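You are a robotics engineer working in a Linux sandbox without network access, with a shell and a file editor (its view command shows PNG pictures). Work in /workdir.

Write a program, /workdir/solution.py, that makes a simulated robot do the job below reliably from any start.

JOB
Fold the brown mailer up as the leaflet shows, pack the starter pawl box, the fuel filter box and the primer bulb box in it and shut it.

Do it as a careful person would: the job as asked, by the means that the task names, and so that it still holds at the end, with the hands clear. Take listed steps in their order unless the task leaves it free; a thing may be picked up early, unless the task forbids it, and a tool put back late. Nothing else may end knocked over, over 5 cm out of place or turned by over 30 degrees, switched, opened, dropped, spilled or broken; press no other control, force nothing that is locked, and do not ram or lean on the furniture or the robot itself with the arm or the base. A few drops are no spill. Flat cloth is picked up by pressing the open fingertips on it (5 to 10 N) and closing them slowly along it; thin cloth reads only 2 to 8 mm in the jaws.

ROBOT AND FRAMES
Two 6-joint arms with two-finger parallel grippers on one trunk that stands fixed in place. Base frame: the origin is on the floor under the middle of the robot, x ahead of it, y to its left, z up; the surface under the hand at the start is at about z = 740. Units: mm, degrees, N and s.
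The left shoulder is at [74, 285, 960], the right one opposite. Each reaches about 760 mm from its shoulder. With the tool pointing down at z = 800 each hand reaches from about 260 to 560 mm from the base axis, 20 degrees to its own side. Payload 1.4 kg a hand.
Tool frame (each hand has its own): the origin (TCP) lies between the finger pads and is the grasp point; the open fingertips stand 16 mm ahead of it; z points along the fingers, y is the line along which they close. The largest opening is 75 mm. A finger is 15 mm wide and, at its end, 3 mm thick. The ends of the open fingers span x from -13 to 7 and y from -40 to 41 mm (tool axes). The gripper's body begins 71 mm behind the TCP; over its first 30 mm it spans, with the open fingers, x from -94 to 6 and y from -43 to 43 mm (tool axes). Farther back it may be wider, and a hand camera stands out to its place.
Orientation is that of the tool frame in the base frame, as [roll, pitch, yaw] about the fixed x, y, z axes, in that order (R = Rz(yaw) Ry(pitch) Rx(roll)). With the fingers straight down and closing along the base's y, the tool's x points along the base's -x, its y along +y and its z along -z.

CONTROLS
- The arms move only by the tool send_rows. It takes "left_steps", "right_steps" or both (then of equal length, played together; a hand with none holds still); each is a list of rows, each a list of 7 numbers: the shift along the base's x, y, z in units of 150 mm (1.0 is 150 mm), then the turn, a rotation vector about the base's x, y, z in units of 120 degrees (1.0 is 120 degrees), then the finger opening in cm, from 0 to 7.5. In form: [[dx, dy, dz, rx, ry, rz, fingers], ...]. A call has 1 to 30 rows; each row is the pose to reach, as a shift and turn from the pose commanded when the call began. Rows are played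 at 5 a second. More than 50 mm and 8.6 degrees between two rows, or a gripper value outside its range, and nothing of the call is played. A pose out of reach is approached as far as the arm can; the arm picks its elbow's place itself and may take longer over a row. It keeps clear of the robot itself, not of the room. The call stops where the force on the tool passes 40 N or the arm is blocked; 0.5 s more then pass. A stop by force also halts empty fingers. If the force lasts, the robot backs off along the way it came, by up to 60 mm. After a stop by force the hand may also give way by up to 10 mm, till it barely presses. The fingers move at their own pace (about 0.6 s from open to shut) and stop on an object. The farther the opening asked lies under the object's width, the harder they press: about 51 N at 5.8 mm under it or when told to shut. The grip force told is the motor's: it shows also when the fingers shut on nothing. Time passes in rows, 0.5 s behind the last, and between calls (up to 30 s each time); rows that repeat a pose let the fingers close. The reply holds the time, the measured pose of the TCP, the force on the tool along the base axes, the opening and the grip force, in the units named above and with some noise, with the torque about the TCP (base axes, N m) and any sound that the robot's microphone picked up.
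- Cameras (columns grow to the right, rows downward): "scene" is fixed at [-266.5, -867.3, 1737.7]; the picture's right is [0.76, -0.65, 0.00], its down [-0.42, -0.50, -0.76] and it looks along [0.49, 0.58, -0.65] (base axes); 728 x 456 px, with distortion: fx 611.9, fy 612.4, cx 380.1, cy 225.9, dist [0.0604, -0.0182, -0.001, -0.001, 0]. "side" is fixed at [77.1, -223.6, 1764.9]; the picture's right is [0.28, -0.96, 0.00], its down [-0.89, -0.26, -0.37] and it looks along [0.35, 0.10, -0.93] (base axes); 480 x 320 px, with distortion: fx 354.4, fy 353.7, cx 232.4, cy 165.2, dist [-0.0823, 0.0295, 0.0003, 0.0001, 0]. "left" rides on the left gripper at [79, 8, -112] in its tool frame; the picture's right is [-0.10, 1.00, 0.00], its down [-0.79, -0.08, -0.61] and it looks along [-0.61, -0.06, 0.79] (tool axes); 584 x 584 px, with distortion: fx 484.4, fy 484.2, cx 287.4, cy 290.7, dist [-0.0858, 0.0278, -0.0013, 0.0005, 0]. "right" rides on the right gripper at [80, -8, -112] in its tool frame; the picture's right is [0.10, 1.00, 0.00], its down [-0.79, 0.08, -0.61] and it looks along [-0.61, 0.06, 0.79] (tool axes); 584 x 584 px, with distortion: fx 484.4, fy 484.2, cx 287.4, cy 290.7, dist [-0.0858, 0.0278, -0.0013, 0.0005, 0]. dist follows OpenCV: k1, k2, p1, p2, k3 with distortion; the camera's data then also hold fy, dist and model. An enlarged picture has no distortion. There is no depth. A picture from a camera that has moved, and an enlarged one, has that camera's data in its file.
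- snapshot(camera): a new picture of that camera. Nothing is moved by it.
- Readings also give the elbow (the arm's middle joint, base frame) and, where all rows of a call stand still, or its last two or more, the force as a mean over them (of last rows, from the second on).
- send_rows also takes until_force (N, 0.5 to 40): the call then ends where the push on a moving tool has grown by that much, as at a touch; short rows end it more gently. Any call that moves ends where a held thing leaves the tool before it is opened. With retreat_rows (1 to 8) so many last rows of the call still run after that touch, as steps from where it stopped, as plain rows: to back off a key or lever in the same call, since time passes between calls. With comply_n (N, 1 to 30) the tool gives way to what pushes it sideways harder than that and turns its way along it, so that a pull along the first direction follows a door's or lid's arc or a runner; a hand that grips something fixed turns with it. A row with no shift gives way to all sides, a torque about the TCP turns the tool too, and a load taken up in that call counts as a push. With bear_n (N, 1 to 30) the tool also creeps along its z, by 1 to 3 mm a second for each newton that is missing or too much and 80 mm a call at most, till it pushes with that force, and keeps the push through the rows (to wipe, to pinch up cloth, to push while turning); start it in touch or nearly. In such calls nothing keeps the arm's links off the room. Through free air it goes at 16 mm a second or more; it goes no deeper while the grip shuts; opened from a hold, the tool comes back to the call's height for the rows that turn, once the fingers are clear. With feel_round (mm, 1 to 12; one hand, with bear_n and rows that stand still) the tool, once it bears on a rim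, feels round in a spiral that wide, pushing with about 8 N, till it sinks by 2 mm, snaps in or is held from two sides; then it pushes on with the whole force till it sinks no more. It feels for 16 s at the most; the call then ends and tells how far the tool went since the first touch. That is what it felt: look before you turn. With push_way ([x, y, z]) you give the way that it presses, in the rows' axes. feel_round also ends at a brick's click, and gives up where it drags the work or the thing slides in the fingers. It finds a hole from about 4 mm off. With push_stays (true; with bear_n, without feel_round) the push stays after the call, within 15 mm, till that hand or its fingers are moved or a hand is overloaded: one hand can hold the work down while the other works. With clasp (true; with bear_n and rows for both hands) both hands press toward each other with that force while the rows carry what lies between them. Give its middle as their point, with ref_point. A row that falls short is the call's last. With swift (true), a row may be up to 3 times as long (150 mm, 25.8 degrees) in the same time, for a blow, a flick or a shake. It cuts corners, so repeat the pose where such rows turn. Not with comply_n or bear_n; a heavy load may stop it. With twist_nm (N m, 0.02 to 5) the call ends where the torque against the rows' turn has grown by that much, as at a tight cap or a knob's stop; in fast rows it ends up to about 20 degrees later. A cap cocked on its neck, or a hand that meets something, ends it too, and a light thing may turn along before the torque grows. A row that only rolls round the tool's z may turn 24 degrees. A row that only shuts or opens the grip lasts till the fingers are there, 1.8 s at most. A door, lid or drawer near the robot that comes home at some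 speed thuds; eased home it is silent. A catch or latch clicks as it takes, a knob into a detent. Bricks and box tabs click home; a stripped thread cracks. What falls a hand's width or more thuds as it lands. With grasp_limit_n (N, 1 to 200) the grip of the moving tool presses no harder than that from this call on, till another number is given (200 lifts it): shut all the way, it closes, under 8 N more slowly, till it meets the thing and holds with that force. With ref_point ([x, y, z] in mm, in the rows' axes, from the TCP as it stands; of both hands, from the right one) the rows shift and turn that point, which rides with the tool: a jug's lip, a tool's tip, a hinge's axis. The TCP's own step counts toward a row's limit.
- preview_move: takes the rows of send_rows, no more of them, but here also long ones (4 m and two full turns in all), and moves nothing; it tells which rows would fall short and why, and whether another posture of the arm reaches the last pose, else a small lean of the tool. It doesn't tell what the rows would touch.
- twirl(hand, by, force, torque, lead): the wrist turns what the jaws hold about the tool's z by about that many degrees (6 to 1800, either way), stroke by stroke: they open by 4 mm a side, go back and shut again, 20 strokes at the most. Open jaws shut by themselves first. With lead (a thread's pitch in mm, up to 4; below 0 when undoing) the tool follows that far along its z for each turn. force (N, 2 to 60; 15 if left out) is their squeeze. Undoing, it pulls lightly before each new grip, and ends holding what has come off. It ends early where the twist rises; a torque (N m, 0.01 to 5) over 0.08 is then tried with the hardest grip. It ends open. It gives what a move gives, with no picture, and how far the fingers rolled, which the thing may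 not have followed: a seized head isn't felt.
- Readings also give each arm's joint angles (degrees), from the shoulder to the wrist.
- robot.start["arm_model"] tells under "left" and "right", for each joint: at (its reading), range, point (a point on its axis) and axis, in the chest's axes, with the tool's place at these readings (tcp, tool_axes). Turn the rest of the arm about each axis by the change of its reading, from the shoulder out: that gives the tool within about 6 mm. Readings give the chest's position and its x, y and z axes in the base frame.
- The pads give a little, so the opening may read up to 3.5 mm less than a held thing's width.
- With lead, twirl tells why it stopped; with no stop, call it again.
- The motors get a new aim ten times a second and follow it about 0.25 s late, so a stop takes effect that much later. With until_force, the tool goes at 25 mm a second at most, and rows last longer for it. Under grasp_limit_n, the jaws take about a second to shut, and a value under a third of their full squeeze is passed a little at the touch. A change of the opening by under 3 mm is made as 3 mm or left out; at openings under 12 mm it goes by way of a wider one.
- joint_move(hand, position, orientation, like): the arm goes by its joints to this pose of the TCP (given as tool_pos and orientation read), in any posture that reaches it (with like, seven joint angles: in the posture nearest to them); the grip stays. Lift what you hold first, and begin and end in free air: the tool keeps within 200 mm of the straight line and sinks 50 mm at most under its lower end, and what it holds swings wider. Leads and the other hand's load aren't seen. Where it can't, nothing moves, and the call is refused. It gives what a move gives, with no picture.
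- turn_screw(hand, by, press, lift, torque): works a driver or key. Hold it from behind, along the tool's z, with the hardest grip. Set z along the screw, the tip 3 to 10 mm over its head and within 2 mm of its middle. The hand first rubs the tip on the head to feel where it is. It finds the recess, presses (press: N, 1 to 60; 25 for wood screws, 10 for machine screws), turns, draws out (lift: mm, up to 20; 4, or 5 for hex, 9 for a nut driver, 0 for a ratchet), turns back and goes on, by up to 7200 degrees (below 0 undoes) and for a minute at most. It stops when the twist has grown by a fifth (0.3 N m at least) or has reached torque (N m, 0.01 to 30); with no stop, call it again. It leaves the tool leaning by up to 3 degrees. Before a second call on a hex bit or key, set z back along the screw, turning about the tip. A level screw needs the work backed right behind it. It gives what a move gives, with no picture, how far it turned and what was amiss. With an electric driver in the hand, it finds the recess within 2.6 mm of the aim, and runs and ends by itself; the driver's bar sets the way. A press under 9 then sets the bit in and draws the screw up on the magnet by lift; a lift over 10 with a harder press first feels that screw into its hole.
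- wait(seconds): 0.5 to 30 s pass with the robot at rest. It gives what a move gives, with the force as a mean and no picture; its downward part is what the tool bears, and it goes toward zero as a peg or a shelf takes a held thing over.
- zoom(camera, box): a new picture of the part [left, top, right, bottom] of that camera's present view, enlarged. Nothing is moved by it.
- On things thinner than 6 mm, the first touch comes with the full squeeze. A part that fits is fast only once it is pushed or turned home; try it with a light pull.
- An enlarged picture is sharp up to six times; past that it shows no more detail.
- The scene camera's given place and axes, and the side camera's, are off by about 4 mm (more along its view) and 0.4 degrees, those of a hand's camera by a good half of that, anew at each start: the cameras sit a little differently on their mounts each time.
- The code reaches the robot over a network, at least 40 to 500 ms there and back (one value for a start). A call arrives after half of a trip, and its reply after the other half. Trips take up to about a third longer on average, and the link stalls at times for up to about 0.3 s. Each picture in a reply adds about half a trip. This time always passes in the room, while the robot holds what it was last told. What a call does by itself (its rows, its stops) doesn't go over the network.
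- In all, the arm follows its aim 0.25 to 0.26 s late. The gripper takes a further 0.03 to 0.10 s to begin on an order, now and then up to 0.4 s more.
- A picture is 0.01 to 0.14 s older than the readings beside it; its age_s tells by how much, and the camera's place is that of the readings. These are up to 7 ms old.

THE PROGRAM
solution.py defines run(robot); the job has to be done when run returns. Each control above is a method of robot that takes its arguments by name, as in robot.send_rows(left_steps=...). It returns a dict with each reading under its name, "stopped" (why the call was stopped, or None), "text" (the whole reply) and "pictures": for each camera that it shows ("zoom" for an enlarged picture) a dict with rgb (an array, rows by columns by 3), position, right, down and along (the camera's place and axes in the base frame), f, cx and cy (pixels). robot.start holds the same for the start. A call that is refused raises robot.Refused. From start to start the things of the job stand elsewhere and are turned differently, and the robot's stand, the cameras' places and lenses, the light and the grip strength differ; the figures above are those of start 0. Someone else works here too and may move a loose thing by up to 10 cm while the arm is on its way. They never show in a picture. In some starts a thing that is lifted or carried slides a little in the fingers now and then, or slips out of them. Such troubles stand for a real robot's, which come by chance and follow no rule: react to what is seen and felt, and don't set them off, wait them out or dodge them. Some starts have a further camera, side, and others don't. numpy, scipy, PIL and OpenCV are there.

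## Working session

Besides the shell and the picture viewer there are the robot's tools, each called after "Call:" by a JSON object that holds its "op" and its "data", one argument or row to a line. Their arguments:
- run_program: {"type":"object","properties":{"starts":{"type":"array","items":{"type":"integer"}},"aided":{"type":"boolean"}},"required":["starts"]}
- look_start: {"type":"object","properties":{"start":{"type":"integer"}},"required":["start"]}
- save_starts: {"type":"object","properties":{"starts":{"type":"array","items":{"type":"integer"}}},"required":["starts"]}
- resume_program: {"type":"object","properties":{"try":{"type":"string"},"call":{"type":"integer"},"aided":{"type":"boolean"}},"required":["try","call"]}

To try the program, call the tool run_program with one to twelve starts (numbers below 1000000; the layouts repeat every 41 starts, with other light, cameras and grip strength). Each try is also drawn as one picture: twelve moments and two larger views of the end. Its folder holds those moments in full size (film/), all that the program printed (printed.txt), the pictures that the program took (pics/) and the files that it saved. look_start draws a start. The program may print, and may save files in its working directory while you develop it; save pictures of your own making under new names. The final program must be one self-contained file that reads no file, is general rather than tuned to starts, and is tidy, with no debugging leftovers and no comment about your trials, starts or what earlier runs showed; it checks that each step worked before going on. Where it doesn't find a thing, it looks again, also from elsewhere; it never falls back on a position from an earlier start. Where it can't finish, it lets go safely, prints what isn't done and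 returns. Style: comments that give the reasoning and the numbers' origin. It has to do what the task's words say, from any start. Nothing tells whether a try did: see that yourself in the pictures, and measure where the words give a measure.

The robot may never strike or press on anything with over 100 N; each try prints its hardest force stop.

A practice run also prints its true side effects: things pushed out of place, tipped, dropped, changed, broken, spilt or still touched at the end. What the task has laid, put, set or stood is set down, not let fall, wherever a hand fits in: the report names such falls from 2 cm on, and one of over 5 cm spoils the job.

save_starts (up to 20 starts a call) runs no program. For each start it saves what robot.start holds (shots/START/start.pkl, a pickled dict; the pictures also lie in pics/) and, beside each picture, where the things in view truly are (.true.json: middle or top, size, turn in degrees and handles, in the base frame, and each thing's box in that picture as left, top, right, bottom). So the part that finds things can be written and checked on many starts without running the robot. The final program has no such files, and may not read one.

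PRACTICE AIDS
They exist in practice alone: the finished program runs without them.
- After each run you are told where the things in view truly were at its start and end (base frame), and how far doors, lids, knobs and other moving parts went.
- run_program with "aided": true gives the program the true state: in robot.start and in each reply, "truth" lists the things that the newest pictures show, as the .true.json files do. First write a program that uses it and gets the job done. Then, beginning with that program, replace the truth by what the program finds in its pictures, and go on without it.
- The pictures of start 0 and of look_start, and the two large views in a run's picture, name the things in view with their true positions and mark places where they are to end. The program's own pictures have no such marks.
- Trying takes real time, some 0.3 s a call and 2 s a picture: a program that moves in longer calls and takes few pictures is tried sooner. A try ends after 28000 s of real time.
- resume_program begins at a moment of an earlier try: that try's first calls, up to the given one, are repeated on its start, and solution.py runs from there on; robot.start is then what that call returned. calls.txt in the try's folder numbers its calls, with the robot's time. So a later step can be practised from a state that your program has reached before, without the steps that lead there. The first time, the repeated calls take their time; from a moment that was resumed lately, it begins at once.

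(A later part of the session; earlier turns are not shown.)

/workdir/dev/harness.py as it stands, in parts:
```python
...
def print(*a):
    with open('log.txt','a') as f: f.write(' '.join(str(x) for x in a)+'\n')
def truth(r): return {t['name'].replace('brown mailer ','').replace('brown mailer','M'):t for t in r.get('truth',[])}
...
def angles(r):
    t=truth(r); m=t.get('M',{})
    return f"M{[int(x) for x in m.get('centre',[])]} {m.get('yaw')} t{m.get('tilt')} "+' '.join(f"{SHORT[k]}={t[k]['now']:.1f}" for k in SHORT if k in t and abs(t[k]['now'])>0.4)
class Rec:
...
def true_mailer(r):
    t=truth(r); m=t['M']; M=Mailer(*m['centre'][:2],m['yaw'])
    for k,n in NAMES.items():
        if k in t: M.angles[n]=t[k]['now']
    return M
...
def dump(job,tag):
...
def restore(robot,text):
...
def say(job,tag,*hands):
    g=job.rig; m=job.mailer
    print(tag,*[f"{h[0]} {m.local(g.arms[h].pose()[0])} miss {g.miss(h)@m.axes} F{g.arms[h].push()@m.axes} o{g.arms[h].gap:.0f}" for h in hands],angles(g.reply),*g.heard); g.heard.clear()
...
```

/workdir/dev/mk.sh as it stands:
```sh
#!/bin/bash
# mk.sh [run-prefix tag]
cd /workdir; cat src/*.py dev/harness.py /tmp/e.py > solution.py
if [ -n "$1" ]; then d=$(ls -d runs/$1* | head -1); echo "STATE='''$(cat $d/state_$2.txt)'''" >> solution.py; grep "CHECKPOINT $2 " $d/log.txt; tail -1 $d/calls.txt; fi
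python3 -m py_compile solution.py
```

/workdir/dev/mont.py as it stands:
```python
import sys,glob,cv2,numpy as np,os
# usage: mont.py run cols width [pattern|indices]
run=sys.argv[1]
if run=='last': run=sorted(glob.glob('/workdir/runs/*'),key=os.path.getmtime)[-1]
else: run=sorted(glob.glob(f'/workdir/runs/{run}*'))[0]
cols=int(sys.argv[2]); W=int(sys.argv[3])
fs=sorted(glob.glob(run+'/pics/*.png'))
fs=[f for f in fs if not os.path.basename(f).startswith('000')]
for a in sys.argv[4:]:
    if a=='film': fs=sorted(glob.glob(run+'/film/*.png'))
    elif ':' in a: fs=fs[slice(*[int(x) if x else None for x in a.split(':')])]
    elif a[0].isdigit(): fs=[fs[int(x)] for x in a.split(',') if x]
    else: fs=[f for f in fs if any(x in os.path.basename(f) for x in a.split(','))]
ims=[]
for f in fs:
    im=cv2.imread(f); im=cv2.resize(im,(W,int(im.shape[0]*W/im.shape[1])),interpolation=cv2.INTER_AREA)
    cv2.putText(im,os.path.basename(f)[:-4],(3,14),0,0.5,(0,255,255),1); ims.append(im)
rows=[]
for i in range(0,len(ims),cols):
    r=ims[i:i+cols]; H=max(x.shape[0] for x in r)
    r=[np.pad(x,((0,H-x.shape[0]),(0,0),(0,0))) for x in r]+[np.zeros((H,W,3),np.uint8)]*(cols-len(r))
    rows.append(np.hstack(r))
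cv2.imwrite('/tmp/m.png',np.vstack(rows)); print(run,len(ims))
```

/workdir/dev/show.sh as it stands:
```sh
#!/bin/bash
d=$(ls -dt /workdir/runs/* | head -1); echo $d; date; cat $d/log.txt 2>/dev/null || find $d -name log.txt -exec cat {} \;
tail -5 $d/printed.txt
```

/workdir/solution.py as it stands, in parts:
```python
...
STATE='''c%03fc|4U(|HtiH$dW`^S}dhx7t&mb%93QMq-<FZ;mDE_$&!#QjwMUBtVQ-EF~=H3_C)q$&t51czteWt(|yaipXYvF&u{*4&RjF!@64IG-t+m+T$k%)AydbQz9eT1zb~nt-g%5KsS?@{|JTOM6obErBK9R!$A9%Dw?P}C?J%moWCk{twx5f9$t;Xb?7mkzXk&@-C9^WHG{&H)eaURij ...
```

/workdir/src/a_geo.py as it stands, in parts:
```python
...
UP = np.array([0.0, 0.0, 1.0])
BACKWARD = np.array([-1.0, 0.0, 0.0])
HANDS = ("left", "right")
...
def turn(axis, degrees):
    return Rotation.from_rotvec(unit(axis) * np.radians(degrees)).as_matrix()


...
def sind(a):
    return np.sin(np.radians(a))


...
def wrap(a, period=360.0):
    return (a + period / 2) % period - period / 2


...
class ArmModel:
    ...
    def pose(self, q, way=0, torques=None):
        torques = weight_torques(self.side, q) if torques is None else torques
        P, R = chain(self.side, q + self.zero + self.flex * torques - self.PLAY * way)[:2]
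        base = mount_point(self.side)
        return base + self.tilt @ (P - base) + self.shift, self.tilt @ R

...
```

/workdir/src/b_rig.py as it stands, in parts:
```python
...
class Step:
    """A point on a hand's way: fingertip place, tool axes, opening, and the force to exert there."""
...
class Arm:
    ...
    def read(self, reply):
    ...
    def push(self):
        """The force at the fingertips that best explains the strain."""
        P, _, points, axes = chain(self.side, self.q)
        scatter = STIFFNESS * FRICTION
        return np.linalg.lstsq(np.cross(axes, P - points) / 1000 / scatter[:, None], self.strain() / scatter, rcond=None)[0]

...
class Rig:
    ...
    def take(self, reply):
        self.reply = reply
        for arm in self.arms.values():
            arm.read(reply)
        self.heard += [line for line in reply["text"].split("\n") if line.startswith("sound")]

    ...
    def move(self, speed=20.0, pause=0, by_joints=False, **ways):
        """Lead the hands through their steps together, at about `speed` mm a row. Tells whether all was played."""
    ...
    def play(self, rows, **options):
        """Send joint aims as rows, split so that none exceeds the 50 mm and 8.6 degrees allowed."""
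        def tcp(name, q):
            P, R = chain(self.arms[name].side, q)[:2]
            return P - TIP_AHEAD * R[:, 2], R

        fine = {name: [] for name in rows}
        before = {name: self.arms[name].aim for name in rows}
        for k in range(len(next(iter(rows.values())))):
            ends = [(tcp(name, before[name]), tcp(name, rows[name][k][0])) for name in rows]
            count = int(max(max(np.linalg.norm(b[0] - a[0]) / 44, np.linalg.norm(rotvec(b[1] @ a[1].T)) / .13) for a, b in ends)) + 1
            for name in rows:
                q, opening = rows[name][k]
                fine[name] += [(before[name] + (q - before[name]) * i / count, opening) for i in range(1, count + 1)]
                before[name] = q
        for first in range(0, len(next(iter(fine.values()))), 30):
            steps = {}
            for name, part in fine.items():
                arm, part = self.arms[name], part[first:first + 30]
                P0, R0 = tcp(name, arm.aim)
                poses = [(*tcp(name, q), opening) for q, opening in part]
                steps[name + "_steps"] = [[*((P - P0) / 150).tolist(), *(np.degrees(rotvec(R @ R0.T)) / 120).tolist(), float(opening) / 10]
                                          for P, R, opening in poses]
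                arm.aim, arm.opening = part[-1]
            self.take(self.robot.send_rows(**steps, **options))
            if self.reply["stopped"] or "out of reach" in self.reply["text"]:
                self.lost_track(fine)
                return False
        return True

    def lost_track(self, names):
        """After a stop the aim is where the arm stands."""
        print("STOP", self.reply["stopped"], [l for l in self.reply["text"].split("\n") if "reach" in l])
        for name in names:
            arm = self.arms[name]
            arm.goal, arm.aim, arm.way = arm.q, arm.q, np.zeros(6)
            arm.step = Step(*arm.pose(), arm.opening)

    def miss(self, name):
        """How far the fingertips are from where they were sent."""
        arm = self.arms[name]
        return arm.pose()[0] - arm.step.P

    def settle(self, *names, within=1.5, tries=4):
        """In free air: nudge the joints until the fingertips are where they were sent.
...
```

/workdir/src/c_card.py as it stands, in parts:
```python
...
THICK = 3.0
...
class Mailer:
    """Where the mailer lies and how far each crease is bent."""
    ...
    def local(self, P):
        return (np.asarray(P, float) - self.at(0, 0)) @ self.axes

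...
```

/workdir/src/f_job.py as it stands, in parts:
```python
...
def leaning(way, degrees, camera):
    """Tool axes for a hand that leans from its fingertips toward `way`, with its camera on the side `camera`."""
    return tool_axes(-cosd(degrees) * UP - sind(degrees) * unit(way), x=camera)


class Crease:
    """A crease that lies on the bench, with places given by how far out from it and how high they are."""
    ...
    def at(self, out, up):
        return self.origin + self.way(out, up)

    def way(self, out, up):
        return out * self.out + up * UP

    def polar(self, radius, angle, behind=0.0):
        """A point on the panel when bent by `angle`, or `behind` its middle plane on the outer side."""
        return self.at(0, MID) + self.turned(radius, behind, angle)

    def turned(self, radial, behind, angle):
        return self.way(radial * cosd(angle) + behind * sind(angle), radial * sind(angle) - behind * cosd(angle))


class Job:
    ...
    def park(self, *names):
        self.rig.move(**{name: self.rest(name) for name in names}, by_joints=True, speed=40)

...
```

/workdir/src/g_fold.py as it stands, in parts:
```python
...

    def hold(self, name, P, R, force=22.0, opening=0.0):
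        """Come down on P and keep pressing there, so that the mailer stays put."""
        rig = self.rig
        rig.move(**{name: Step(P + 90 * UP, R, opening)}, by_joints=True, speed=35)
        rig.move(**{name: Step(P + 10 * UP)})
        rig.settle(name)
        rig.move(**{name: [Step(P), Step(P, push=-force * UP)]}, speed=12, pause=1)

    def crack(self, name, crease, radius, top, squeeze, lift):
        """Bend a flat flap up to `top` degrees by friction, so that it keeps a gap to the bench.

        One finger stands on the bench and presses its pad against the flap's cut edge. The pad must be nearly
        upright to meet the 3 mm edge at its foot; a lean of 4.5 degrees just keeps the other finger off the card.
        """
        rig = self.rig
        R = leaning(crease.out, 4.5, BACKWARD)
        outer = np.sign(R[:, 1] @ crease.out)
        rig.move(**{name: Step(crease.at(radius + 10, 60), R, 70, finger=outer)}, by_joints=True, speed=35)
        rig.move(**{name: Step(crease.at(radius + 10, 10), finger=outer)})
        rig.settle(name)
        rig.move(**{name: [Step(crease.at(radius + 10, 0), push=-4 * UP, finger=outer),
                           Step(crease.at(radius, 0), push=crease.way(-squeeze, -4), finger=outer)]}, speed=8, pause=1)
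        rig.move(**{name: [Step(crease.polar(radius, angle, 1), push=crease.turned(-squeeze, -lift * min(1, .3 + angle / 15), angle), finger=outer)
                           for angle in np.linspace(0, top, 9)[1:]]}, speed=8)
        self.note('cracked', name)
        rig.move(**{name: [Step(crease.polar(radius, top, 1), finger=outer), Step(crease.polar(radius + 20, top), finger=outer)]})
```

```bash
cd /workdir && dev/show.sh; python3 dev/mont.py last 4 400
```

```text
/workdir/runs/024_start2
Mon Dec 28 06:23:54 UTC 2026
cracked l [15.4  4.7 58.5] miss [-3.  75.2 12.9] F[-0.  -0.   0.1] o70 M[376, -56, 741] 164.0 t0 
set l [ 19.6 -84.1  57. ] miss [ 1.2  0.5 -2.7] F[ 0.  -0.1  0.5] o70 r [34.3 15.4  6.9] miss [ 6.3 -0.1  1.9] F[ -0.9  -1.6 -23.2] o0 M[376, -56, 741] 164.0 t0 
135 l [ 34.3 -20.8  17.5] miss [  6.3   3.2 -22.2] F[-0.1  0.1  0.3] o0 r [34.4 15.5  6.8] miss [6.4 0.  1.8] F[ -1.   -1.7 -23.2] o0 M[376, -56, 741] 164.0 t0 
press10 l [ 30.7 -22.6   5.5] miss [  2.7  -1.3 -22.7] F[-0.9  0.9 -3.3] o0 r [34.4 15.6  6.7] miss [6.4 0.1 1.7] F[ -0.9  -1.6 -23.1] o0 M[376, -56, 741] 164.0 t0 
press15 l [ 30.8 -22.6   4.7] miss [  2.8  -1.3 -23.5] F[-1.2  1.1 -8.2] o0 r [34.4 15.6  6.6] miss [6.4 0.1 1.6] F[ -0.9  -1.6 -23.1] o0 M[376, -56, 741] 164.0 t0 
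press22 l [ 31.6 -21.5   6.4] miss [  3.6  -0.2 -21.8] F[ -1.9   1.6 -15.7] o0 r [34.3 15.5  6.6] miss [6.3 0.  1.6] F[ -0.9  -1.6 -23.1] o0 M[376, -56, 741] 164.0 t0 
free l [30.6 -7.1  7.1] miss [  2.6  14.2 -21.1] F[ -0.6  -5.3 -15.6] o0 r [30.1 67.7 54. ] miss [  2.1   4.2 -16. ] F[0.4 6.3 8.1] o0 M[359, -107, 743] 166.0 t2 F=1.7 L=2.6
cracked r [  1.5 204.7  98.2] miss [ -8.1 -27.9   1.8] F[ 0.1 -0.2  0.7] o70 M[359, -107, 743] 166.0 t2 F=1.7 B=-0.6 L=1.4 T=12.0
set r [  7.4 247.5 106.9] miss [-2.2 -2.9  1.5] F[-0.   0.2  0.1] o70 l [30.3 -8.3  6.8] miss [  2.3  13.  -21.4] F[ -0.5  -4.7 -15.9] o0 M[359, -107, 743] 166.0 t2 F=1.7 B=-0.6 L=1.4 T=12.0
STOP None ["right hand out of reach, approached as far as the arm can: row 9 (row 9: the arm would meet the robot's body; short by 5.0 mm and 0.0 degrees)"]
under r [  1.5 304.   48.1] miss [0. 0. 0.] F[0. 0. 0.] o0 l [30.1 -8.4  6.8] miss [  2.1  12.9 -21.4] F[ -0.6  -4.5 -15.9] o0 M[359, -106, 743] 166.0 t2 F=1.7 B=-0.6 L=1.4 T=12.0
STOP None ["right hand out of reach, approached as far as the arm can: row 1 (row 1: the arm would meet the robot's body; short by 19.0 mm and 1.0 degrees)"]
th15 r [  1.5 303.7  48.2] miss [0. 0. 0.] F[0. 0. 0.] o0 M[359, -106, 743] 166.0 t2 F=1.7 B=-0.6 L=1.4 T=12.0
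STOP None ["right hand out of reach, approached as far as the arm can: row 1 (row 1: the arm would meet the robot's body; short by 24.0 mm and 2.0 degrees)"]
th30 r [  1.5 303.7  48.2] miss [0. 0. 0.] F[0. 0. 0.] o0 M[359, -106, 743] 166.0 t2 F=1.7 B=-0.6 L=1.4 T=12.0
STOP None ["right hand out of reach, approached as far as the arm can: row 1 (row 1: the arm would meet the robot's body; short by 22.0 mm and 2.0 degrees)"]
th45 r [  1.6 303.7  48.2] miss [0. 0. 0.] F[0. 0. 0.] o0 M[359, -106, 743] 166.0 t2 F=1.7 B=-0.6 L=1.4 T=12.0
STOP None ["right hand out of reach, approached as far as the arm can: row 1 (row 1: the arm would meet the robot's body; short by 23.0 mm and 1.0 degrees)"]
th60 r [  1.6 303.7  48.2] miss [0. 0. 0.] F[0. 0. 0.] o0 M[359, -106, 743] 166.0 t2 F=1.7 B=-0.6 L=1.4 T=12.0
STOP None ["right hand out of reach, approached as far as the arm can: row 1 (row 1: the arm would meet the robot's body; short by 23.0 mm and 1.0 degrees)"]
th75 r [  1.6 303.7  48.2] miss [0. 0. 0.] F[0. 0. 0.] o0 M[359, -106, 743] 166.0 t2 F=1.7 B=-0.6 L=1.4 T=12.0
STOP None ["right hand out of reach, approached as far as the arm can: row 1 (row 1: the arm would meet the robot's body; short by 23.0 mm and 1.0 degrees)"]
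th90 r [  1.6 303.7  48.1] miss [0. 0. 0.] F[0. 0. 0.] o0 M[359, -106, 743] 166.0 t2 F=1.7 B=-0.6 L=1.3 T=12.0
STOP None ["right hand out of reach, approached as far as the arm can: row 1 (row 1: the arm would meet the robot's body; short by 15.0 mm and 1.0 degrees)"]
r100 th90 r [  1.7 303.6  48.1] miss [0. 0. 0.] F[0. 0. 0.] o0 l [30.6 -8.8  6.8] miss [  2.6  12.5 -21.4] F[ -0.6  -4.3 -16. ] o0 M[359, -106, 743] 166.0 t2 F=1.7 B=-0.6 L=1.3 T=12.0
STOP None ["right hand out of reach, approached as far as the arm can: row 1 (row 1: the arm would meet the robot's body; short by 15.0 mm and 1.0 degrees)"]
r50 th90 r [  1.7 303.6  48.1] miss [0. 0. 0.] F[0. 0. 0.] o0 l [30.6 -8.9  6.8] miss [  2.6  12.4 -21.4] F[ -0.4  -4.4 -16.1] o0 M[359, -106, 743] 166.0 t2 F=1.7 B=-0.6 L=1.3 T=12.0
STOP None ["right hand out of reach, approached as far as the arm can: row 1 (row 1: the arm would meet the robot's body; short by 15.0 mm and 1.0 degrees)"]
r48 th110 r [  1.7 303.6  48. ] miss [0. 0. 0.] F[0. 0. 0.] o0 l [30.5 -8.9  6.8] miss [  2.5  12.4 -21.4] F[ -0.4  -4.4 -16.1] o0 M[359, -106, 743] 166.0 t2 F=1.7 B=-0.6 L=1.3 T=12.0
STOP None ["right hand out of reach, approached as far as the arm can: row 1 (row 1: the arm would meet the robot's body; short by 14.0 mm and 1.0 degrees)"]
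r48 th130 r [  1.7 303.4  48.1] miss [0. 0. 0.] F[0. 0. 0.] o0 l [30.5 -8.9  6.8] miss [  2.5  12.4 -21.4] F[ -0.4  -4.4 -16.1] o0 M[359, -106, 743] 166.0 t2 F=1.7 B=-0.6 L=1.3 T=12.0
STOP None ["right hand out of reach, approached as far as the arm can: row 1 (row 1: the arm would meet the robot's body; short by 14.0 mm and 1.0 degrees)"]
r48 th147 r [  1.8 303.4  48.1] miss [0. 0. 0.] F[0. 0. 0.] o0 l [30.6 -9.   6.8] miss [  2.6  12.3 -21.4] F[ -0.4  -4.3 -16.1] o0 M[359, -106, 743] 166.0 t2 F=1.7 B=-0.6 L=1.3 T=12.0
STOP None ["right hand out of reach, approached as far as the arm can: row 1 (row 1: the arm would meet the robot's body; short by 13.0 mm and 1.0 degrees)"]
r48 th150 r [  1.8 303.4  48.1] miss [0. 0. 0.] F[0. 0. 0.] o0 l [30.5 -9.   6.9] miss [  2.5  12.3 -21.3] F[ -0.5  -4.3 -16.2] o0 M[359, -106, 743] 166.0 t2 F=1.7 B=-0.6 L=1.3 T=12.0
STOP None ["right hand out of reach, approached as far as the arm can: row 1 (row 1: the arm would meet the robot's body; short by 17.0 mm and 1.0 degrees)"]
back r [  1.8 303.3  48. ] miss [0. 0. 0.] F[0. 0. 0.] o0 l [30.5 -9.1  6.9] miss [  2.5  12.2 -21.3] F[ -0.5  -4.2 -16.2] o0 M[359, -106, 743] 166.0 t2 F=1.7 B=-0.6 L=1.3 T=12.0
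front r [  1.9 303.2  47.9] miss [ 0.1 -0.1 -0.1] F[0. 0. 0.] o0 l [  28.  -146.5   60.2] miss [-0.   0.   0.2] F[ 0.  -0.  -0.1] o0 M[362, -101, 742] 166.0 t0 F=4.2 B=-0.6 T=11.8
end M[362, -101, 742] 166.0 t0 B=-0.6 T=11.8
CHECKPOINT walls clock 176.9 calls 52
/workdir/runs/024_start2 11
```

View /tmp/m.png

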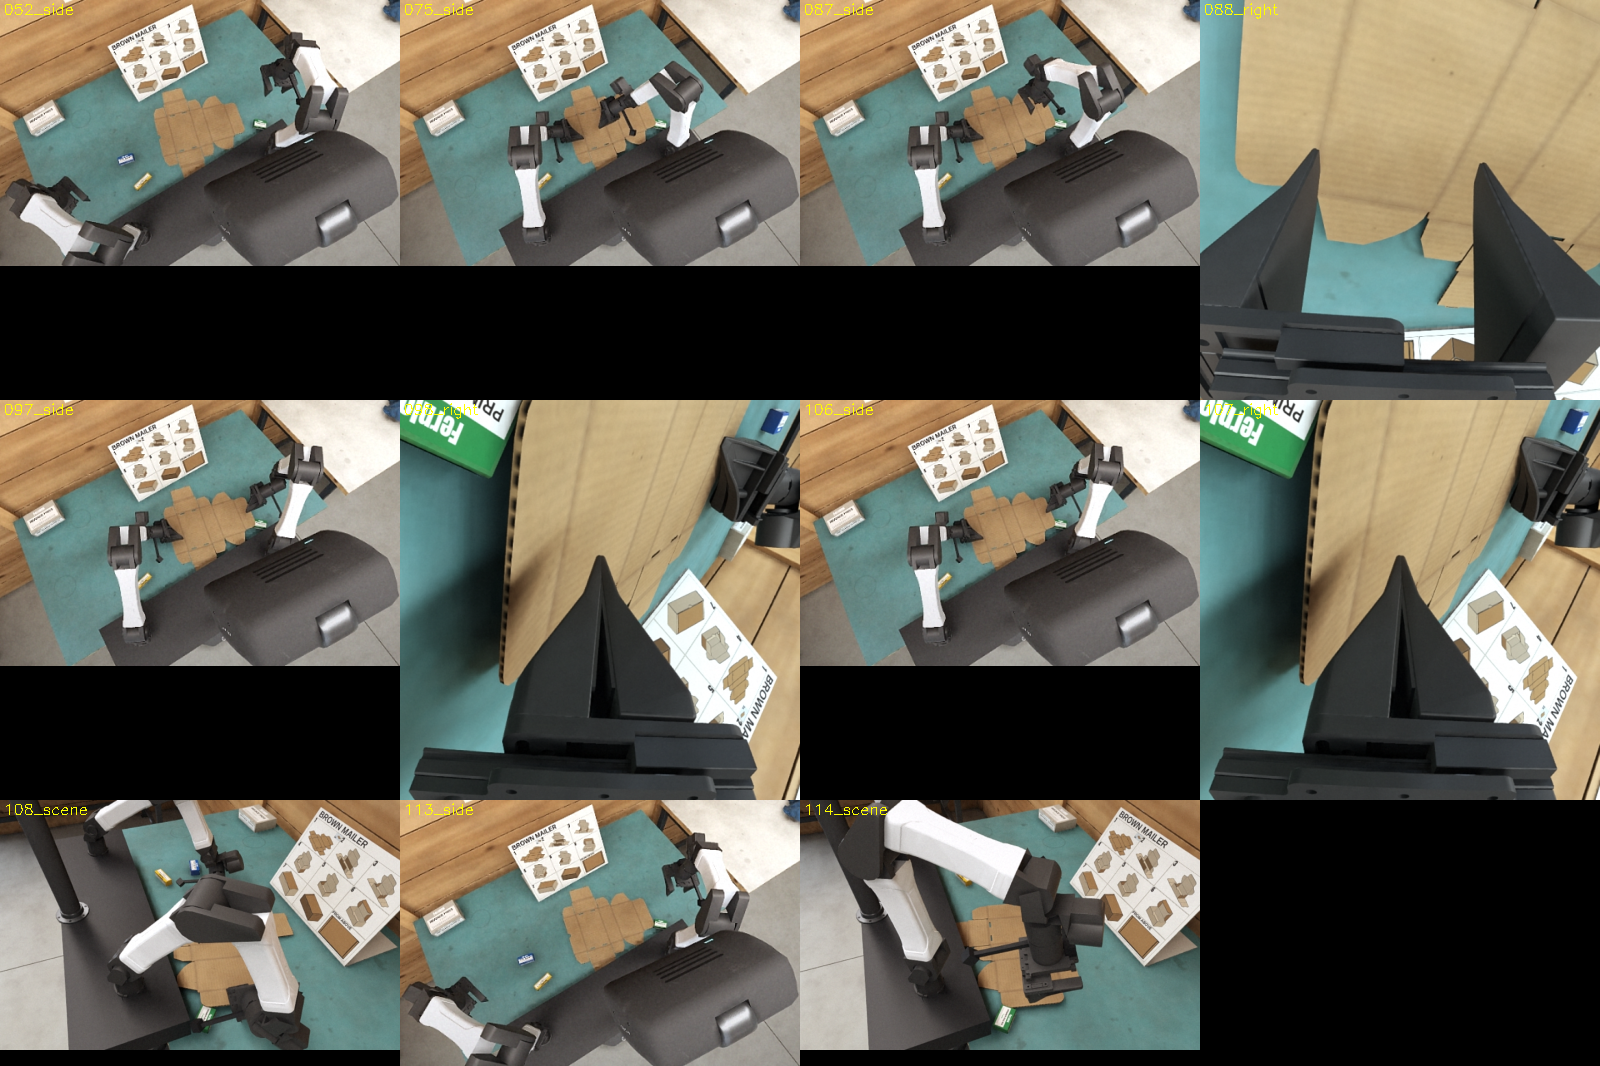

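```bash
cd /workdir && cat runs/024_start2/calls.txt | sed -n 39,70p; ls runs/024_start2 runs/024_start2/film
```

```text
39 91.0 s snapshot
40 94.7 s send_rows
41 96.5 s send_rows
42 98.8 s send_rows
43 102.7 s send_rows
44 104.2 s send_rows
45 105.3 s send_rows
46 106.3 s send_rows
47 109.1 s send_rows
48 113.4 s send_rows
49 115.5 s send_rows
50 118.6 s send_rows
51 122.5 s send_rows
52 124.2 s send_rows
53 125.7 s send_rows
54 127.2 s send_rows
55 130.3 s send_rows
56 130.7 s snapshot
57 133.5 s send_rows
58 135.0 s send_rows
59 136.1 s send_rows
60 137.2 s send_rows
61 138.3 s send_rows
62 139.5 s send_rows
63 142.0 s send_rows
64 146.3 s send_rows
65 148.1 s send_rows
66 148.4 s snapshot
67 149.0 s snapshot
68 151.9 s send_rows
69 153.0 s send_rows
70 154.1 s send_rows
runs/024_start2:
calls.txt
film
film.png
log.txt
pics
printed.txt
solution.py
state_walls.txt

runs/024_start2/film:
00_88s.png
01_95s.png
02_109s.png
03_115s.png
04_122s.png
05_130s.png
06_146s.png
07_154s.png
08_163s.png
09_168s.png
10_178s.png
11_178s.png
```

```bash
cd /workdir && cat > /tmp/e.py <<'EOF'
def run(robot):
    robot=Rec(robot); j=restore(robot,STATE); g=j.rig; m=j.mailer
    robot.snapshot(camera='side')
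    c=Crease(m,'front',aside=28); H,W='right','left'
    j.hold(H,c.at(-72,5),leaning(-c.out,50,BACKWARD))
    L=lambda t: leaning(c.out,t,BACKWARD); f=np.sign(L(0)[:,1]@c.out)
    def tell(tag):
        a=g.arms[W]; P,R=a.pose(); tip=P+f*a.gap/2*R[:,1]; th=truth(g.reply)['front wall']['now']
        print(tag,f"t{g.reply['clock']:.1f} tip",np.round(m.local(tip),1).tolist(),f"lean {np.degrees(np.arcsin(-R[:,2]@c.out)):.1f} slip {m.local(tip)[2]-63*sind(th):.2f}",'F',a.push()@m.axes,angles(g.reply))
    for F,lean,lift,speed in ((12,4.5,6,8),(12,4.5,6,3),(12,4.5,4,8),(16,4.5,6,8),(12,3,6,8),(16,3,4,4)):
        g.move(**{W:Step(c.at(73,30),L(lean),70,finger=f)},by_joints=True,speed=35)
        g.move(**{W:Step(c.at(73,10),finger=f)}); g.settle(W)
        g.move(**{W:[Step(c.at(73,0),push=-4*UP,finger=f),Step(c.at(63,0),push=c.way(-F,-4),finger=f)]},speed=8,pause=1); tell('edge')
        g.move(**{W:[Step(c.polar(63,a,1),push=c.turned(-F,-lift*min(1,.3+a/15),a),finger=f) for a in (5,10)]},speed=speed); tell(f'   F{F} lean{lean} lift{lift} speed{speed}')
        robot.wait(seconds=1); g.take(robot.log[-1][2]); tell('   wait')
        g.move(**{W:[Step(c.polar(63,10,1),finger=f),Step(c.at(73,30),finger=f)]})
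    say(j,'before',H)
    g.move(**{H:[Step(c.at(-72,5)),Step(c.at(-120,70))]}); say(j,'free',W,H); print(g.reply['text'][:900])
    print(robot.log[-1][1])
EOF
dev/mk.sh 016 cal
```

```text
CHECKPOINT cal clock 90.5 calls 39
39 91.0 s snapshot
```

Call:
{"op": "resume_program", "data": {
  "try": "016_start2",
  "call": 38,
  "aided": true
}}

```text
start 2: the program ran to its end; ended at 183 s after 51 calls; force stops 0; side effects: order is still touched; order front is still touched; order right inner is still touched; picture: runs/025_start2/film.png
truly, at the start (base frame, mm): brown mailer middle [376.0, -56.0, 741.0], turned 164.0 degrees; starter pawl box middle [261.0, 216.0, 751.0], turned 105.0 degrees; brown mailer inside top [375.0, -60.0, 743.0], turned 164.0 degrees; fuel filter box middle [390.0, 234.0, 752.0], turned -103.0 degrees; primer bulb box middle [212.0, -384.0, 750.0], turned -133.0 degrees; brown mailer right front ear middle [285.0, 60.0, 741.0], turned to -0.0 degrees (shut 90.0, open 0.0); brown mailer back wall middle [352.0, -141.0, 741.0], turned to -0.0 degrees (shut 90.0, open 0.0); brown mailer lid middle [328.0, -224.0, 741.0], turned to -0.0 degrees (shut 90.0, open 0.0); brown mailer right back ear middle [237.0, -106.0, 741.0], turned to 0.0 degrees (shut 90.0, open 0.0); brown mailer right lid wing middle [222.0, -194.0, 741.0], turned to 0.0 degrees (shut 90.0, open 0.0); brown mailer front wall middle [400.0, 28.0, 741.0], turned to 0.0 degrees (shut 90.0, open 0.0); brown mailer right outer wall middle [251.0, -20.0, 741.0], turned to -0.0 degrees (shut 90.0, open 0.0); brown mailer tuck flap middle [305.0, -303.0, 741.0], turned to -0.0 degrees (shut 90.0, open 0.0); brown mailer right wall top middle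 [217.0, -11.0, 741.0], turned to 0.0 degrees (shut 90.0, open 0.0); brown mailer right inner wall middle [185.0, -1.0, 741.0], turned to 0.0 degrees (shut 90.0, open 0.0); brown mailer left lid wing middle [434.0, -255.0, 741.0], turned to 0.0 degrees (shut 90.0, open 0.0)
truly, at the end (base frame, mm): brown mailer middle [364.0, -105.0, 794.0], turned 163.0 degrees; starter pawl box middle [261.0, 216.0, 751.0], turned 105.0 degrees; brown mailer inside top [363.0, -108.0, 796.0], turned 163.0 degrees; fuel filter box middle [390.0, 234.0, 752.0], turned -103.0 degrees; primer bulb box middle [212.0, -384.0, 750.0], turned -133.0 degrees; brown mailer back wall middle [340.0, -188.0, 813.0], turned to -1.1 degrees (shut 90.0, open 0.0); brown mailer front wall middle [388.0, -23.0, 774.0], turned to -1.2 degrees (shut 90.0, open 0.0); brown mailer right back ear middle [226.0, -152.0, 816.0], turned to 0.0 degrees (shut 90.0, open 0.0); brown mailer right outer wall middle [239.0, -69.0, 793.0], turned to -8.7 degrees (shut 90.0, open 0.0); brown mailer right front ear middle [273.0, 10.0, 778.0], turned to 0.0 degrees (shut 90.0, open 0.0); brown mailer right wall top middle [206.0, -60.0, 789.0], turned to -2.5 degrees (shut 90.0, open 0.0); brown mailer lid middle [316.0, -269.0, 830.0], turned to -0.3 degrees (shut 90.0, open 0.0); brown mailer left front ear middle [502.0, -58.0, 770.0], turned to 0.4 degrees (shut 90.0, open 0.0); brown mailer left back ear middle [455.0, -220.0, 809.0], turned to 0.5 degrees (shut 90.0, open 0.0); brown mailer right lid wing middle [211.0, -238.0, 834.0], turned to 0.0 degrees (shut 90.0, open 0.0); brown mailer left outer wall middle [489.0, -142.0, 790.0], turned to 0.5 degrees (shut 90.0, open 0.0)
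truly, parts that move: brown mailer right front ear turns from 90 (shut) to 0 (open) degrees: -0 at the start, -0 to -0 on the way, 0 at the end; brown mailer back wall turns from 90 (shut) to 0 (open) degrees: -0 at the start, -1.1 to -0 on the way, -1.1 at the end; brown mailer lid turns from 90 (shut) to 0 (open) degrees: -0 at the start, -0.3 to -0 on the way, -0.3 at the end; brown mailer right back ear turns from 90 (shut) to 0 (open) degrees: 0 at the start, 0 to 0 on the way, 0 at the end; brown mailer right lid wing turns from 90 (shut) to 0 (open) degrees: 0 at the start, 0 to 0 on the way, 0 at the end; brown mailer front wall turns from 90 (shut) to 0 (open) degrees: 0 at the start, -1.2 to 12.4 on the way, -1.2 at the end; brown mailer right outer wall turns from 90 (shut) to 0 (open) degrees: -0 at the start, -8.7 to -0 on the way, -8.7 at the end; brown mailer tuck flap turns from 90 (shut) to 0 (open) degrees: -0 at the start, -0 to -0 on the way, -0 at the end
```

```bash
cd /workdir && dev/show.sh | cut -c1-1500
```

```text
/workdir/runs/025_start2
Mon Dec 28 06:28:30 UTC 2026
edge t110.9 tip [30.4, -120.5, 0.2] lean 4.5 slip 0.11 F [ 0.1 11.9 -4.7] M[376, -56, 741] 164.0 t0 
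   F12 lean4.5 lift6 speed8 t112.9 tip [30.4, -120.1, 13.9] lean 4.3 slip 0.70 F [-0.1 12.9  2.5] M[376, -56, 741] 164.0 t0 F=12.1
   wait t114.7 tip [30.4, -120.0, 14.0] lean 4.3 slip 0.60 F [-0.1 12.9  2.4] M[376, -56, 741] 164.0 t0 F=12.3
edge t123.9 tip [30.0, -120.5, 0.1] lean 4.4 slip 0.03 F [ 0.2 11.4 -3.8] M[376, -56, 741] 164.0 t0 
   F12 lean4.5 lift6 speed3 t127.0 tip [29.9, -120.3, 13.2] lean 3.8 slip 0.32 F [-0.2 12.7  2.7] M[376, -56, 741] 164.0 t0 F=11.8
   wait t128.8 tip [29.9, -119.9, 14.0] lean 3.8 slip 0.43 F [-0.2 12.7  2.6] M[376, -56, 741] 164.0 t0 F=12.4
edge t138.1 tip [30.3, -120.1, 0.1] lean 4.4 slip 0.06 F [ 0.1 11.5 -4. ] M[376, -57, 741] 164.0 t0 
   F12 lean4.5 lift4 speed8 t139.8 tip [29.9, -120.0, 9.3] lean 4.0 slip 0.93 F [ 0.1 12.   2.4] M[376, -57, 741] 164.0 t0 F=7.6
   wait t141.6 tip [30.2, -120.0, 9.2] lean 4.0 slip 0.62 F [ 0.1 12.   2.3] M[376, -57, 741] 164.0 t0 F=7.8
edge t149.0 tip [30.8, -120.7, 0.1] lean 4.6 slip -0.02 F [ 0.2 15.6 -3.8] M[376, -57, 741] 164.0 t0 
   F16 lean4.5 lift6 speed8 t150.9 tip [30.4, -119.9, 13.3] lean 4.3 slip 0.41 F [-0.2 16.8  1.5] M[376, -57, 741] 164.0 t0 F=11.8
   wait t152.7 tip [30.4, -119.8, 13.3] lean 4.3 slip 0.08 F [-0.2 16.8  1.5] M[376, -57, 741] 164.0 t0 F=12.1
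edge t161.3 tip [29.9, -119.6, -0.0] lean 3.3 slip -0.15 F [ 0.2 11.7 -4.4] M[376, -57, 741] 164.0 t0 
   F12 lean3 lift6 speed8 t163.2 tip [29.5, -119.6, 13.4] lean 2.8 slip 0.67 F [-0.  12.8  2.3] M[376, -57, 741] 164.0 t0 F=11.7
   wait t165.0 tip [29.8, -119.4, 13.3] lean 2.8 slip 0.45 F [-0.  12.7  2.5] M[376, -57, 741] 164.0 t0 F=11.8
edge t173.6 tip [30.5, -120.3, 0.0] lean 2.9 slip 0.04 F [ 0.2 15.4 -3.3] M[376, -57, 741] 164.0 t0 
   F16 lean3 lift4 speed4 t175.9 tip [29.9, -119.9, 8.1] lean 2.7 slip 0.43 F [ 0.2 15.9  2. ] M[376, -57, 741] 164.0 t0 F=7.0
   wait t177.8 tip [29.9, -119.8, 8.2] lean 2.7 slip 0.43 F [ 0.1 15.9  2. ] M[376, -57, 741] 164.0 t0 F=7.1
before r [34.9 16.3  6.4] miss [6.9 0.8 1.4] F[ -0.8  -1.9 -23.7] o0 M[376, -57, 741] 164.0 t0 
free l [ 19.8 -96.9  28.6] miss [ 1.4 -1.  -3.2] F[-0.1 -0.1  0.7] o70 r [27.1 66.9 62.5] miss [-0.9  3.4 -7.5] F[0.9 1.8 2.6] o0 M[364, -105, 794] 163.0 t13 F=-1.2 B=-1.1 RO=-8.7 RT=-2.5 LO=0.5 LBe=0.5
clock: 182.7
left_tool_pos: [380.5, 39.7, 786.9]
left_orientation: [-175.0, -1.1, 179.4]
left_ft_force: [2.1, -1.7, -0.5]
left_wrist_torque: [-0.01, 0.04, 0.01]
left_opening: 70.0
left_grip_force: 0.1
left_joint angles: [33.8, 47.5, 0.0, 82.7, 47.9, 85.2, 33.3]
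left_elbow: [238.1, 180.9, 1138.1]
right_tool_pos: [326.0, -122.0, 813.1]
right_orientation: [132.3, 9.8, 170.0]
right_ft_force: [0.7, 1.4, -5.0]
right_wrist_torque: [-0.08, -0.13, -0.07]
right_opening: 0.0
right_grip_force: 44.7
right_joint angles: [11.1, 18.7, 0.0, 143.3, -11.4, 49.5, 27.8]
right_elbow: [163.0, -280.0, 1209.9]
right joints allow a turn about the tool's z of: [90.0, -150.0]
chest position: [-0.0, -0.1, 960.0]
chest axes: [[1.0, 0.0, 0.0], [0.0, 1.0, 0.0], [0.0, 0.0, 1.0]]
{'right_steps': [[0.08206054163470185, 0.07888917995011999, 0.0651762759724185, 0.030130092322574447, -0.017574011521833972, 0.0005898930516085108, 0.0], [0.1594643488191582, 0.1546206181342603, 0.13765897406149483, 0.0600834320511641, -0.034891575077758294, 0.002659081920151757, 0.0], [0.23168094328815794, 0.22689364745792184, 0.21685483383707302, 0.08979281681960806, -0.05194566142700996, 0.00620852040109524, 0.0], [0.29824182024317375, 0.2954339241860274, 0.302117007866212, 0.11918972656707116, -0.06872980103963268, 0.011237540567271906, 0.0], [0.35874501244714113, 0.3599953200410684, 0.39275269354252257, 0.14820427914450807, -0.08523806258523488, 0.01774366175182638, 0.0], [0.4128588458345765, 0.42036151046368353, 0.48803122318629827, 0.1767652001020831, -0.10146503392117091, 0.025722387035489964, 0.0], [0.37588512295134063, 0.331320587528382, 0.6075002238716487, 0.17986170028678344, -0.10015507262859383, 0.02836156214457057, 0.0], [0.3586848238008736, 0.267604133786944, 0.6911763639729975, 0.17915417657224122, -0.09990682829206698, 0.028607604106873113, 0.0], [0.3415088287432104, 0.20394592654193966, 0.7748817293443623, 0.17843323730306077, -0.09962906628928331, 0.028866008813536344, 0.0], [0.3243339032570797, 0.14033676527345562, 0.8586370221346852, 0.1777002282124534, -0.09931721527049284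, 0.029136786227589574, 0.0], [0.30712951309032405, 0.07676881366351021, 0.9424611737058483, 0.17695716059801767, -0.0989664095071506, 0.02941976207353854, 0.0]]}
```

```bash
cd /workdir && cat >> src/g_fold.py <<'EOF'

    def slide(self, name, goal, spot=(0, 0), force=14.0):
        """Press both fingertips on the mailer at `spot` and draw it over the bench to `goal`."""
        rig, start = self.rig, self.mailer
        angle = wrap(goal.yaw - start.yaw)
        R = turn(UP, -angle / 2) @ leaning(BACKWARD, 0, BACKWARD)
        self.hold(name, start.at(*spot, THICK), R, force, 70)
        P0, R0 = rig.arms[name].pose()
        spot, heading = start.local(P0), np.degrees(np.arctan2(R0[1, 0], R0[0, 0]))

        def carried():
            P, R = rig.arms[name].pose()
            yaw = start.yaw + wrap(np.degrees(np.arctan2(R[1, 0], R[0, 0])) - heading)
            return Mailer(*(P - turn(UP, yaw) @ spot)[:2], yaw, start.angles)

        end = goal.at(spot[0], spot[1], THICK)
        way = end - start.at(spot[0], spot[1], THICK)
        drag = .35 * force * way / max(np.linalg.norm(way), 10)
        rig.move(**{name: [Step(push=drag - force * UP), Step(end, turn(UP, angle) @ R, push=drag - force * UP)]}, speed=12, pause=1)
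        self.note('dragged', name)
        rig.move(**{name: Step(push=-force * UP)}, speed=12)
        self.mailer = carried()
        print('carried', self.mailer.x, self.mailer.y, self.mailer.yaw)
        P = rig.arms[name].pose()[0]
        rig.move(**{name: [Step(P), Step(P + 40 * UP)]}, speed=12)
EOF
sed -i 's/def hold(self, name, P, R, force=22.0, opening=0.0)/def hold(self, name, P, R, force=22.0, opening=12.0)/; s/for angle in np.linspace(0, top, 9)\[1:\]\]}, speed=8)/for angle in np.linspace(0, top, 9)[1:]]}, speed=3)/; s/R = leaning(crease.out, 4.5, BACKWARD)/R = leaning(crease.out, 4, BACKWARD)/' src/g_fold.py
cat > /tmp/e.py <<'EOF'
def run(robot):
    robot=Rec(robot); j=restore(robot,STATE); g=j.rig; m=j.mailer
    robot.snapshot(camera='side')
    j.slide('right',Mailer(400,10,180)); say(j,'slid','right')
    j.mailer=m=true_mailer(g.reply)
    j.park('right')
    dump(j,'B')
    c=Crease(m,'front',aside=28); H,W='right','left'
    j.hold(H,c.at(-72,9),leaning(-c.out,50,BACKWARD))
    j.crack(W,c,63,42,15,5.5); say(j,'set',W,H)
    L=lambda t: leaning(c.out,t,BACKWARD)
    g.move(**{W:[Step(c.at(85,30),L(45),0),Step(c.at(80,6)),Step(c.at(54,5))]},speed=20)
    g.move(**{W:[Step(c.polar(50,th,4),L(t),push=c.turned(0,-f,th)) for th,t,f in ((20,45,2),(40,45,5),(60,50,5),(80,55,5),(100,60,5),(120,65,5),(135,70,7))]},speed=12); say(j,'135',W,H)
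    for f in (10,15,20):
        g.move(**{W:Step(c.polar(44,148,4),L(70),push=c.way(-3,-f))},speed=12,pause=1); say(j,f'press{f}',W,H)
    g.move(**{H:[Step(c.at(-72,9)),Step(c.at(-80,30))]}); say(j,'free',W,H)
    dump(j,'front')
EOF
dev/mk.sh 016 cal
```

```text
CHECKPOINT cal clock 90.5 calls 39
39 91.0 s snapshot
```

Call:
{"op": "resume_program", "data": {
  "try": "016_start2",
  "call": 38,
  "aided": true
}}

```text
start 2: the program ran to its end; ended at 156 s after 26 calls; force stops 1, the hardest at 40 N; side effects: order front is still touched; picture: runs/026_start2/film.png
truly, at the start (base frame, mm): brown mailer middle [376.0, -56.0, 741.0], turned 164.0 degrees; starter pawl box middle [261.0, 216.0, 751.0], turned 105.0 degrees; brown mailer inside top [375.0, -60.0, 743.0], turned 164.0 degrees; fuel filter box middle [390.0, 234.0, 752.0], turned -103.0 degrees; primer bulb box middle [212.0, -384.0, 750.0], turned -133.0 degrees; brown mailer right front ear middle [285.0, 60.0, 741.0], turned to -0.0 degrees (shut 90.0, open 0.0); brown mailer back wall middle [352.0, -141.0, 741.0], turned to -0.0 degrees (shut 90.0, open 0.0); brown mailer lid middle [328.0, -224.0, 741.0], turned to -0.0 degrees (shut 90.0, open 0.0); brown mailer right back ear middle [237.0, -106.0, 741.0], turned to 0.0 degrees (shut 90.0, open 0.0); brown mailer right lid wing middle [222.0, -194.0, 741.0], turned to 0.0 degrees (shut 90.0, open 0.0); brown mailer front wall middle [400.0, 28.0, 741.0], turned to 0.0 degrees (shut 90.0, open 0.0); brown mailer right outer wall middle [251.0, -20.0, 741.0], turned to -0.0 degrees (shut 90.0, open 0.0); brown mailer tuck flap middle [305.0, -303.0, 741.0], turned to -0.0 degrees (shut 90.0, open 0.0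); brown mailer right wall top middle [217.0, -11.0, 741.0], turned to 0.0 degrees (shut 90.0, open 0.0); brown mailer right inner wall middle [185.0, -1.0, 741.0], turned to 0.0 degrees (shut 90.0, open 0.0); brown mailer left lid wing middle [434.0, -255.0, 741.0], turned to 0.0 degrees (shut 90.0, open 0.0)
truly, at the end (base frame, mm): brown mailer middle [387.0, -86.0, 742.0], turned 173.0 degrees; starter pawl box middle [261.0, 216.0, 751.0], turned 105.0 degrees; brown mailer inside top [386.0, -90.0, 743.0], turned 173.0 degrees; fuel filter box middle [390.0, 234.0, 752.0], turned -103.0 degrees; primer bulb box middle [212.0, -384.0, 750.0], turned -133.0 degrees; brown mailer front wall middle [398.0, 2.0, 741.0], turned to 0.0 degrees (shut 90.0, open 0.0); brown mailer right front ear middle [278.0, 15.0, 742.0], turned to 0.1 degrees (shut 90.0, open 0.0); brown mailer right outer wall middle [258.0, -70.0, 742.0], turned to 0.0 degrees (shut 90.0, open 0.0); brown mailer left front ear middle [517.0, -14.0, 742.0], turned to 0.1 degrees (shut 90.0, open 0.0); brown mailer right wall top middle [223.0, -65.0, 742.0], turned to -0.0 degrees (shut 90.0, open 0.0); brown mailer left outer wall middle [516.0, -101.0, 742.0], turned to 0.0 degrees (shut 90.0, open 0.0); brown mailer right inner wall middle [189.0, -61.0, 742.0], turned to 0.0 degrees (shut 90.0, open 0.0); brown mailer back wall middle [376.0, -173.0, 742.0], turned to -0.0 degrees (shut 90.0, open 0.0); brown mailer right back ear middle [257.0, -157.0, 742.0], turned to 0.0 degrees (shut 90.0, open 0.0); brown mailer left wall top middle [550.0, -106.0, 742.0], turned to -0.0 degrees (shut 90.0, open 0.0); brown mailer left inner wall middle [584.0, -110.0, 742.0], turned to 0.0 degrees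 (shut 90.0, open 0.0)
truly, parts that move: brown mailer right front ear turns from 90 (shut) to 0 (open) degrees: -0 at the start, -0 to 0.1 on the way, 0.1 at the end; brown mailer back wall turns from 90 (shut) to 0 (open) degrees: -0 at the start, -0 to -0 on the way, -0 at the end; brown mailer lid turns from 90 (shut) to 0 (open) degrees: -0 at the start, -0 to -0 on the way, -0 at the end; brown mailer right back ear turns from 90 (shut) to 0 (open) degrees: 0 at the start, 0 to 0.1 on the way, 0 at the end; brown mailer right lid wing turns from 90 (shut) to 0 (open) degrees: 0 at the start, 0 to 0 on the way, 0 at the end; brown mailer front wall turns from 90 (shut) to 0 (open) degrees: 0 at the start, 0 to 0.1 on the way, 0 at the end; brown mailer right outer wall turns from 90 (shut) to 0 (open) degrees: -0 at the start, -0 to 0.3 on the way, 0 at the end; brown mailer tuck flap turns from 90 (shut) to 0 (open) degrees: -0 at the start, -0 to -0 on the way, 0 at the end
```

```bash
cd /workdir && dev/show.sh | cut -c1-400
```

```text
/workdir/runs/026_start2
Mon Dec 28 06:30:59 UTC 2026
dragged r [ -9.7 -66.6   4.1] miss [-4.2  3.1  1.1] F[ -0.4  -4.7 -13.7] o70 M[394, -16, 742] 171.0 t0 
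carried 405.5854976599296 7.090137670723583 179.75075199197198
slid r [-1.2  2.4 39.8] miss [-0.8  2.  -4.9] F[0.  0.2 1.5] o70 M[394, -16, 742] 171.0 t0 
CHECKPOINT B clock 111.1 calls 9
STOP stopped in row 1 (right hand): the force on the tool passed its limit at 40 N (the readings are from after the stop); the commanded pose is now the measured one []
cracked l [ 9.6 14.6 58.1] miss [-2.5 87.4 13.9] F[ 0.1 -0.1 -0.2] o70 M[387, -86, 742] 173.0 t0 
set l [ 14.1 -86.4  55.7] miss [ 2.   0.6 -2.5] F[ 0.1 -0.3  0.7] o70 r [31.3 10.5 20.4] miss [ 3.3 -5.  11.4] F[ -0.7  -1.5 -25.6] o11 M[387, -86, 742] 173.0 t0 
135 l [ 34.1 -22.4  17.8] miss [  6.1   1.5 -21.9] F[ 0.1  0.5 -0. ] o0 r [31.4 10.6 20.4] miss [ 3.4 -4.9 11.4] F[ -0.7  -1.4 -25.4] o11 M[387, -86, 742] 173.0 t0 
press10 l [ 34.7 -23.5   4.4] miss [  6.7  -2.2 -23.8] F[-1.   0.9 -3.9] o0 r [31.4 10.5 20.4] miss [ 3.4 -5.  11.4] F[ -0.7  -1.3 -25.3] o11 M[387, -86, 742] 173.0 t0 
press15 l [ 34.9 -23.4   5.2] miss [  6.9  -2.  -23. ] F[-1.3  1.3 -9.4] o0 r [31.4 10.5 20.4] miss [ 3.4 -5.  11.4] F[ -0.7  -1.3 -25.3] o11 M[387, -86, 742] 173.0 t0 
press20 l [ 35.6 -22.6   6.4] miss [  7.6  -1.3 -21.8] F[ -1.8   1.4 -14.8] o0 r [31.5 10.5 20.3] miss [ 3.5 -5.  11.3] F[ -0.7  -1.2 -25.2] o11 M[387, -86, 742] 173.0 t0 
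free l [ 35.6 -22.7   6.4] miss [  7.6  -1.4 -21.8] F[ -1.8   1.5 -14.8] o0 r [-15.4 -52.2 119. ] miss [-43.4 -75.7  89. ] F[  0.8  12.9 -30.2] o11 M[387, -86, 742] 173.0 t0 
CHECKPOINT front clock 155.4 calls 26
```

```bash
cd /workdir && python3 - <<'EOF'
import re
p='src/b_rig.py'; s=open(p).read()
s=s.replace("                self.lost_track(fine)\n","                self.lost_track(HANDS if self.reply[\"stopped\"] else fine)\n")
open(p,'w').write(s)
EOF
cat > /tmp/e.py <<'EOF'
def run(robot):
    robot=Rec(robot); j=restore(robot,STATE); g=j.rig
    robot.snapshot(camera='side')
    H,W='right','left'; Y=np.array([0,1.,0]); sgn=1
    for op,way,lean,F in ((70,Y,0,7),(70,Y,0,20),(0,Y,0,14),(12,-Y,50,14),(0,-Y,50,14),(70,BACKWARD,25,14),(70,-BACKWARD,15,14),(12,-Y,15,14),(0,BACKWARD,25,14)):
        m=j.mailer=true_mailer(g.reply); P=m.at(-20,0,3+op/2*sind(lean)*abs(way[1]))
        j.hold(H,P,leaning(way,lean,BACKWARD),F,op); a=g.arms[H].pose()[0]; z=a[2]
        g.move(**{H:[Step(push=sgn*Y*F*.35-F*UP),Step(P+sgn*50*Y,push=sgn*Y*F*.35-F*UP)]},speed=10,pause=1)
        b=g.arms[H].pose()[0]; m2=true_mailer(g.reply); f=g.arms[H].push()
        g.move(**{H:[Step(b),Step(b+25*UP)]},speed=12)
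        print(op,way,lean,F,'tip',b-a,'z %.1f'%(z-P[2]),'blank',m2.at(-20,0)-m.at(-20,0),'F',f,angles(g.reply)); sgn=-sgn
    for op,lean,N in ((12,50,22),(0,50,22)):
        m=j.mailer=true_mailer(g.reply); c=Crease(m,'front',aside=-20)
        j.hold(H,c.at(-62,3+(op/2+3)*sind(lean)),leaning(-c.out,lean,BACKWARD),N,op)
        L=lambda t: leaning(c.out,t,BACKWARD); f=np.sign(L(0)[:,1]@c.out)
        g.move(**{W:Step(c.at(73,50),L(4),70,finger=f)},by_joints=True,speed=35)
        g.move(**{W:Step(c.at(73,10),finger=f)}); g.settle(W)
        g.move(**{W:[Step(c.at(73,0),push=-4*UP,finger=f)]},speed=8)
        for F in (6,9,12,14,16,18):
            g.move(**{W:[Step(c.at(63,0),push=c.way(-F,-2),finger=f)]},speed=8,pause=1); say(j,f'op{op} F{F}',W,H)
            if g.miss(W)@c.out<-6: break
        g.move(**{W:[Step(c.at(63,0),finger=f),Step(c.at(73,30),finger=f)]})
        b=g.arms[H].pose()[0]; g.move(**{H:[Step(b),Step(b+25*UP)]},speed=12); say(j,'lift',H)
EOF
dev/mk.sh 016 cal
```

```text
CHECKPOINT cal clock 90.5 calls 39
39 91.0 s snapshot
```

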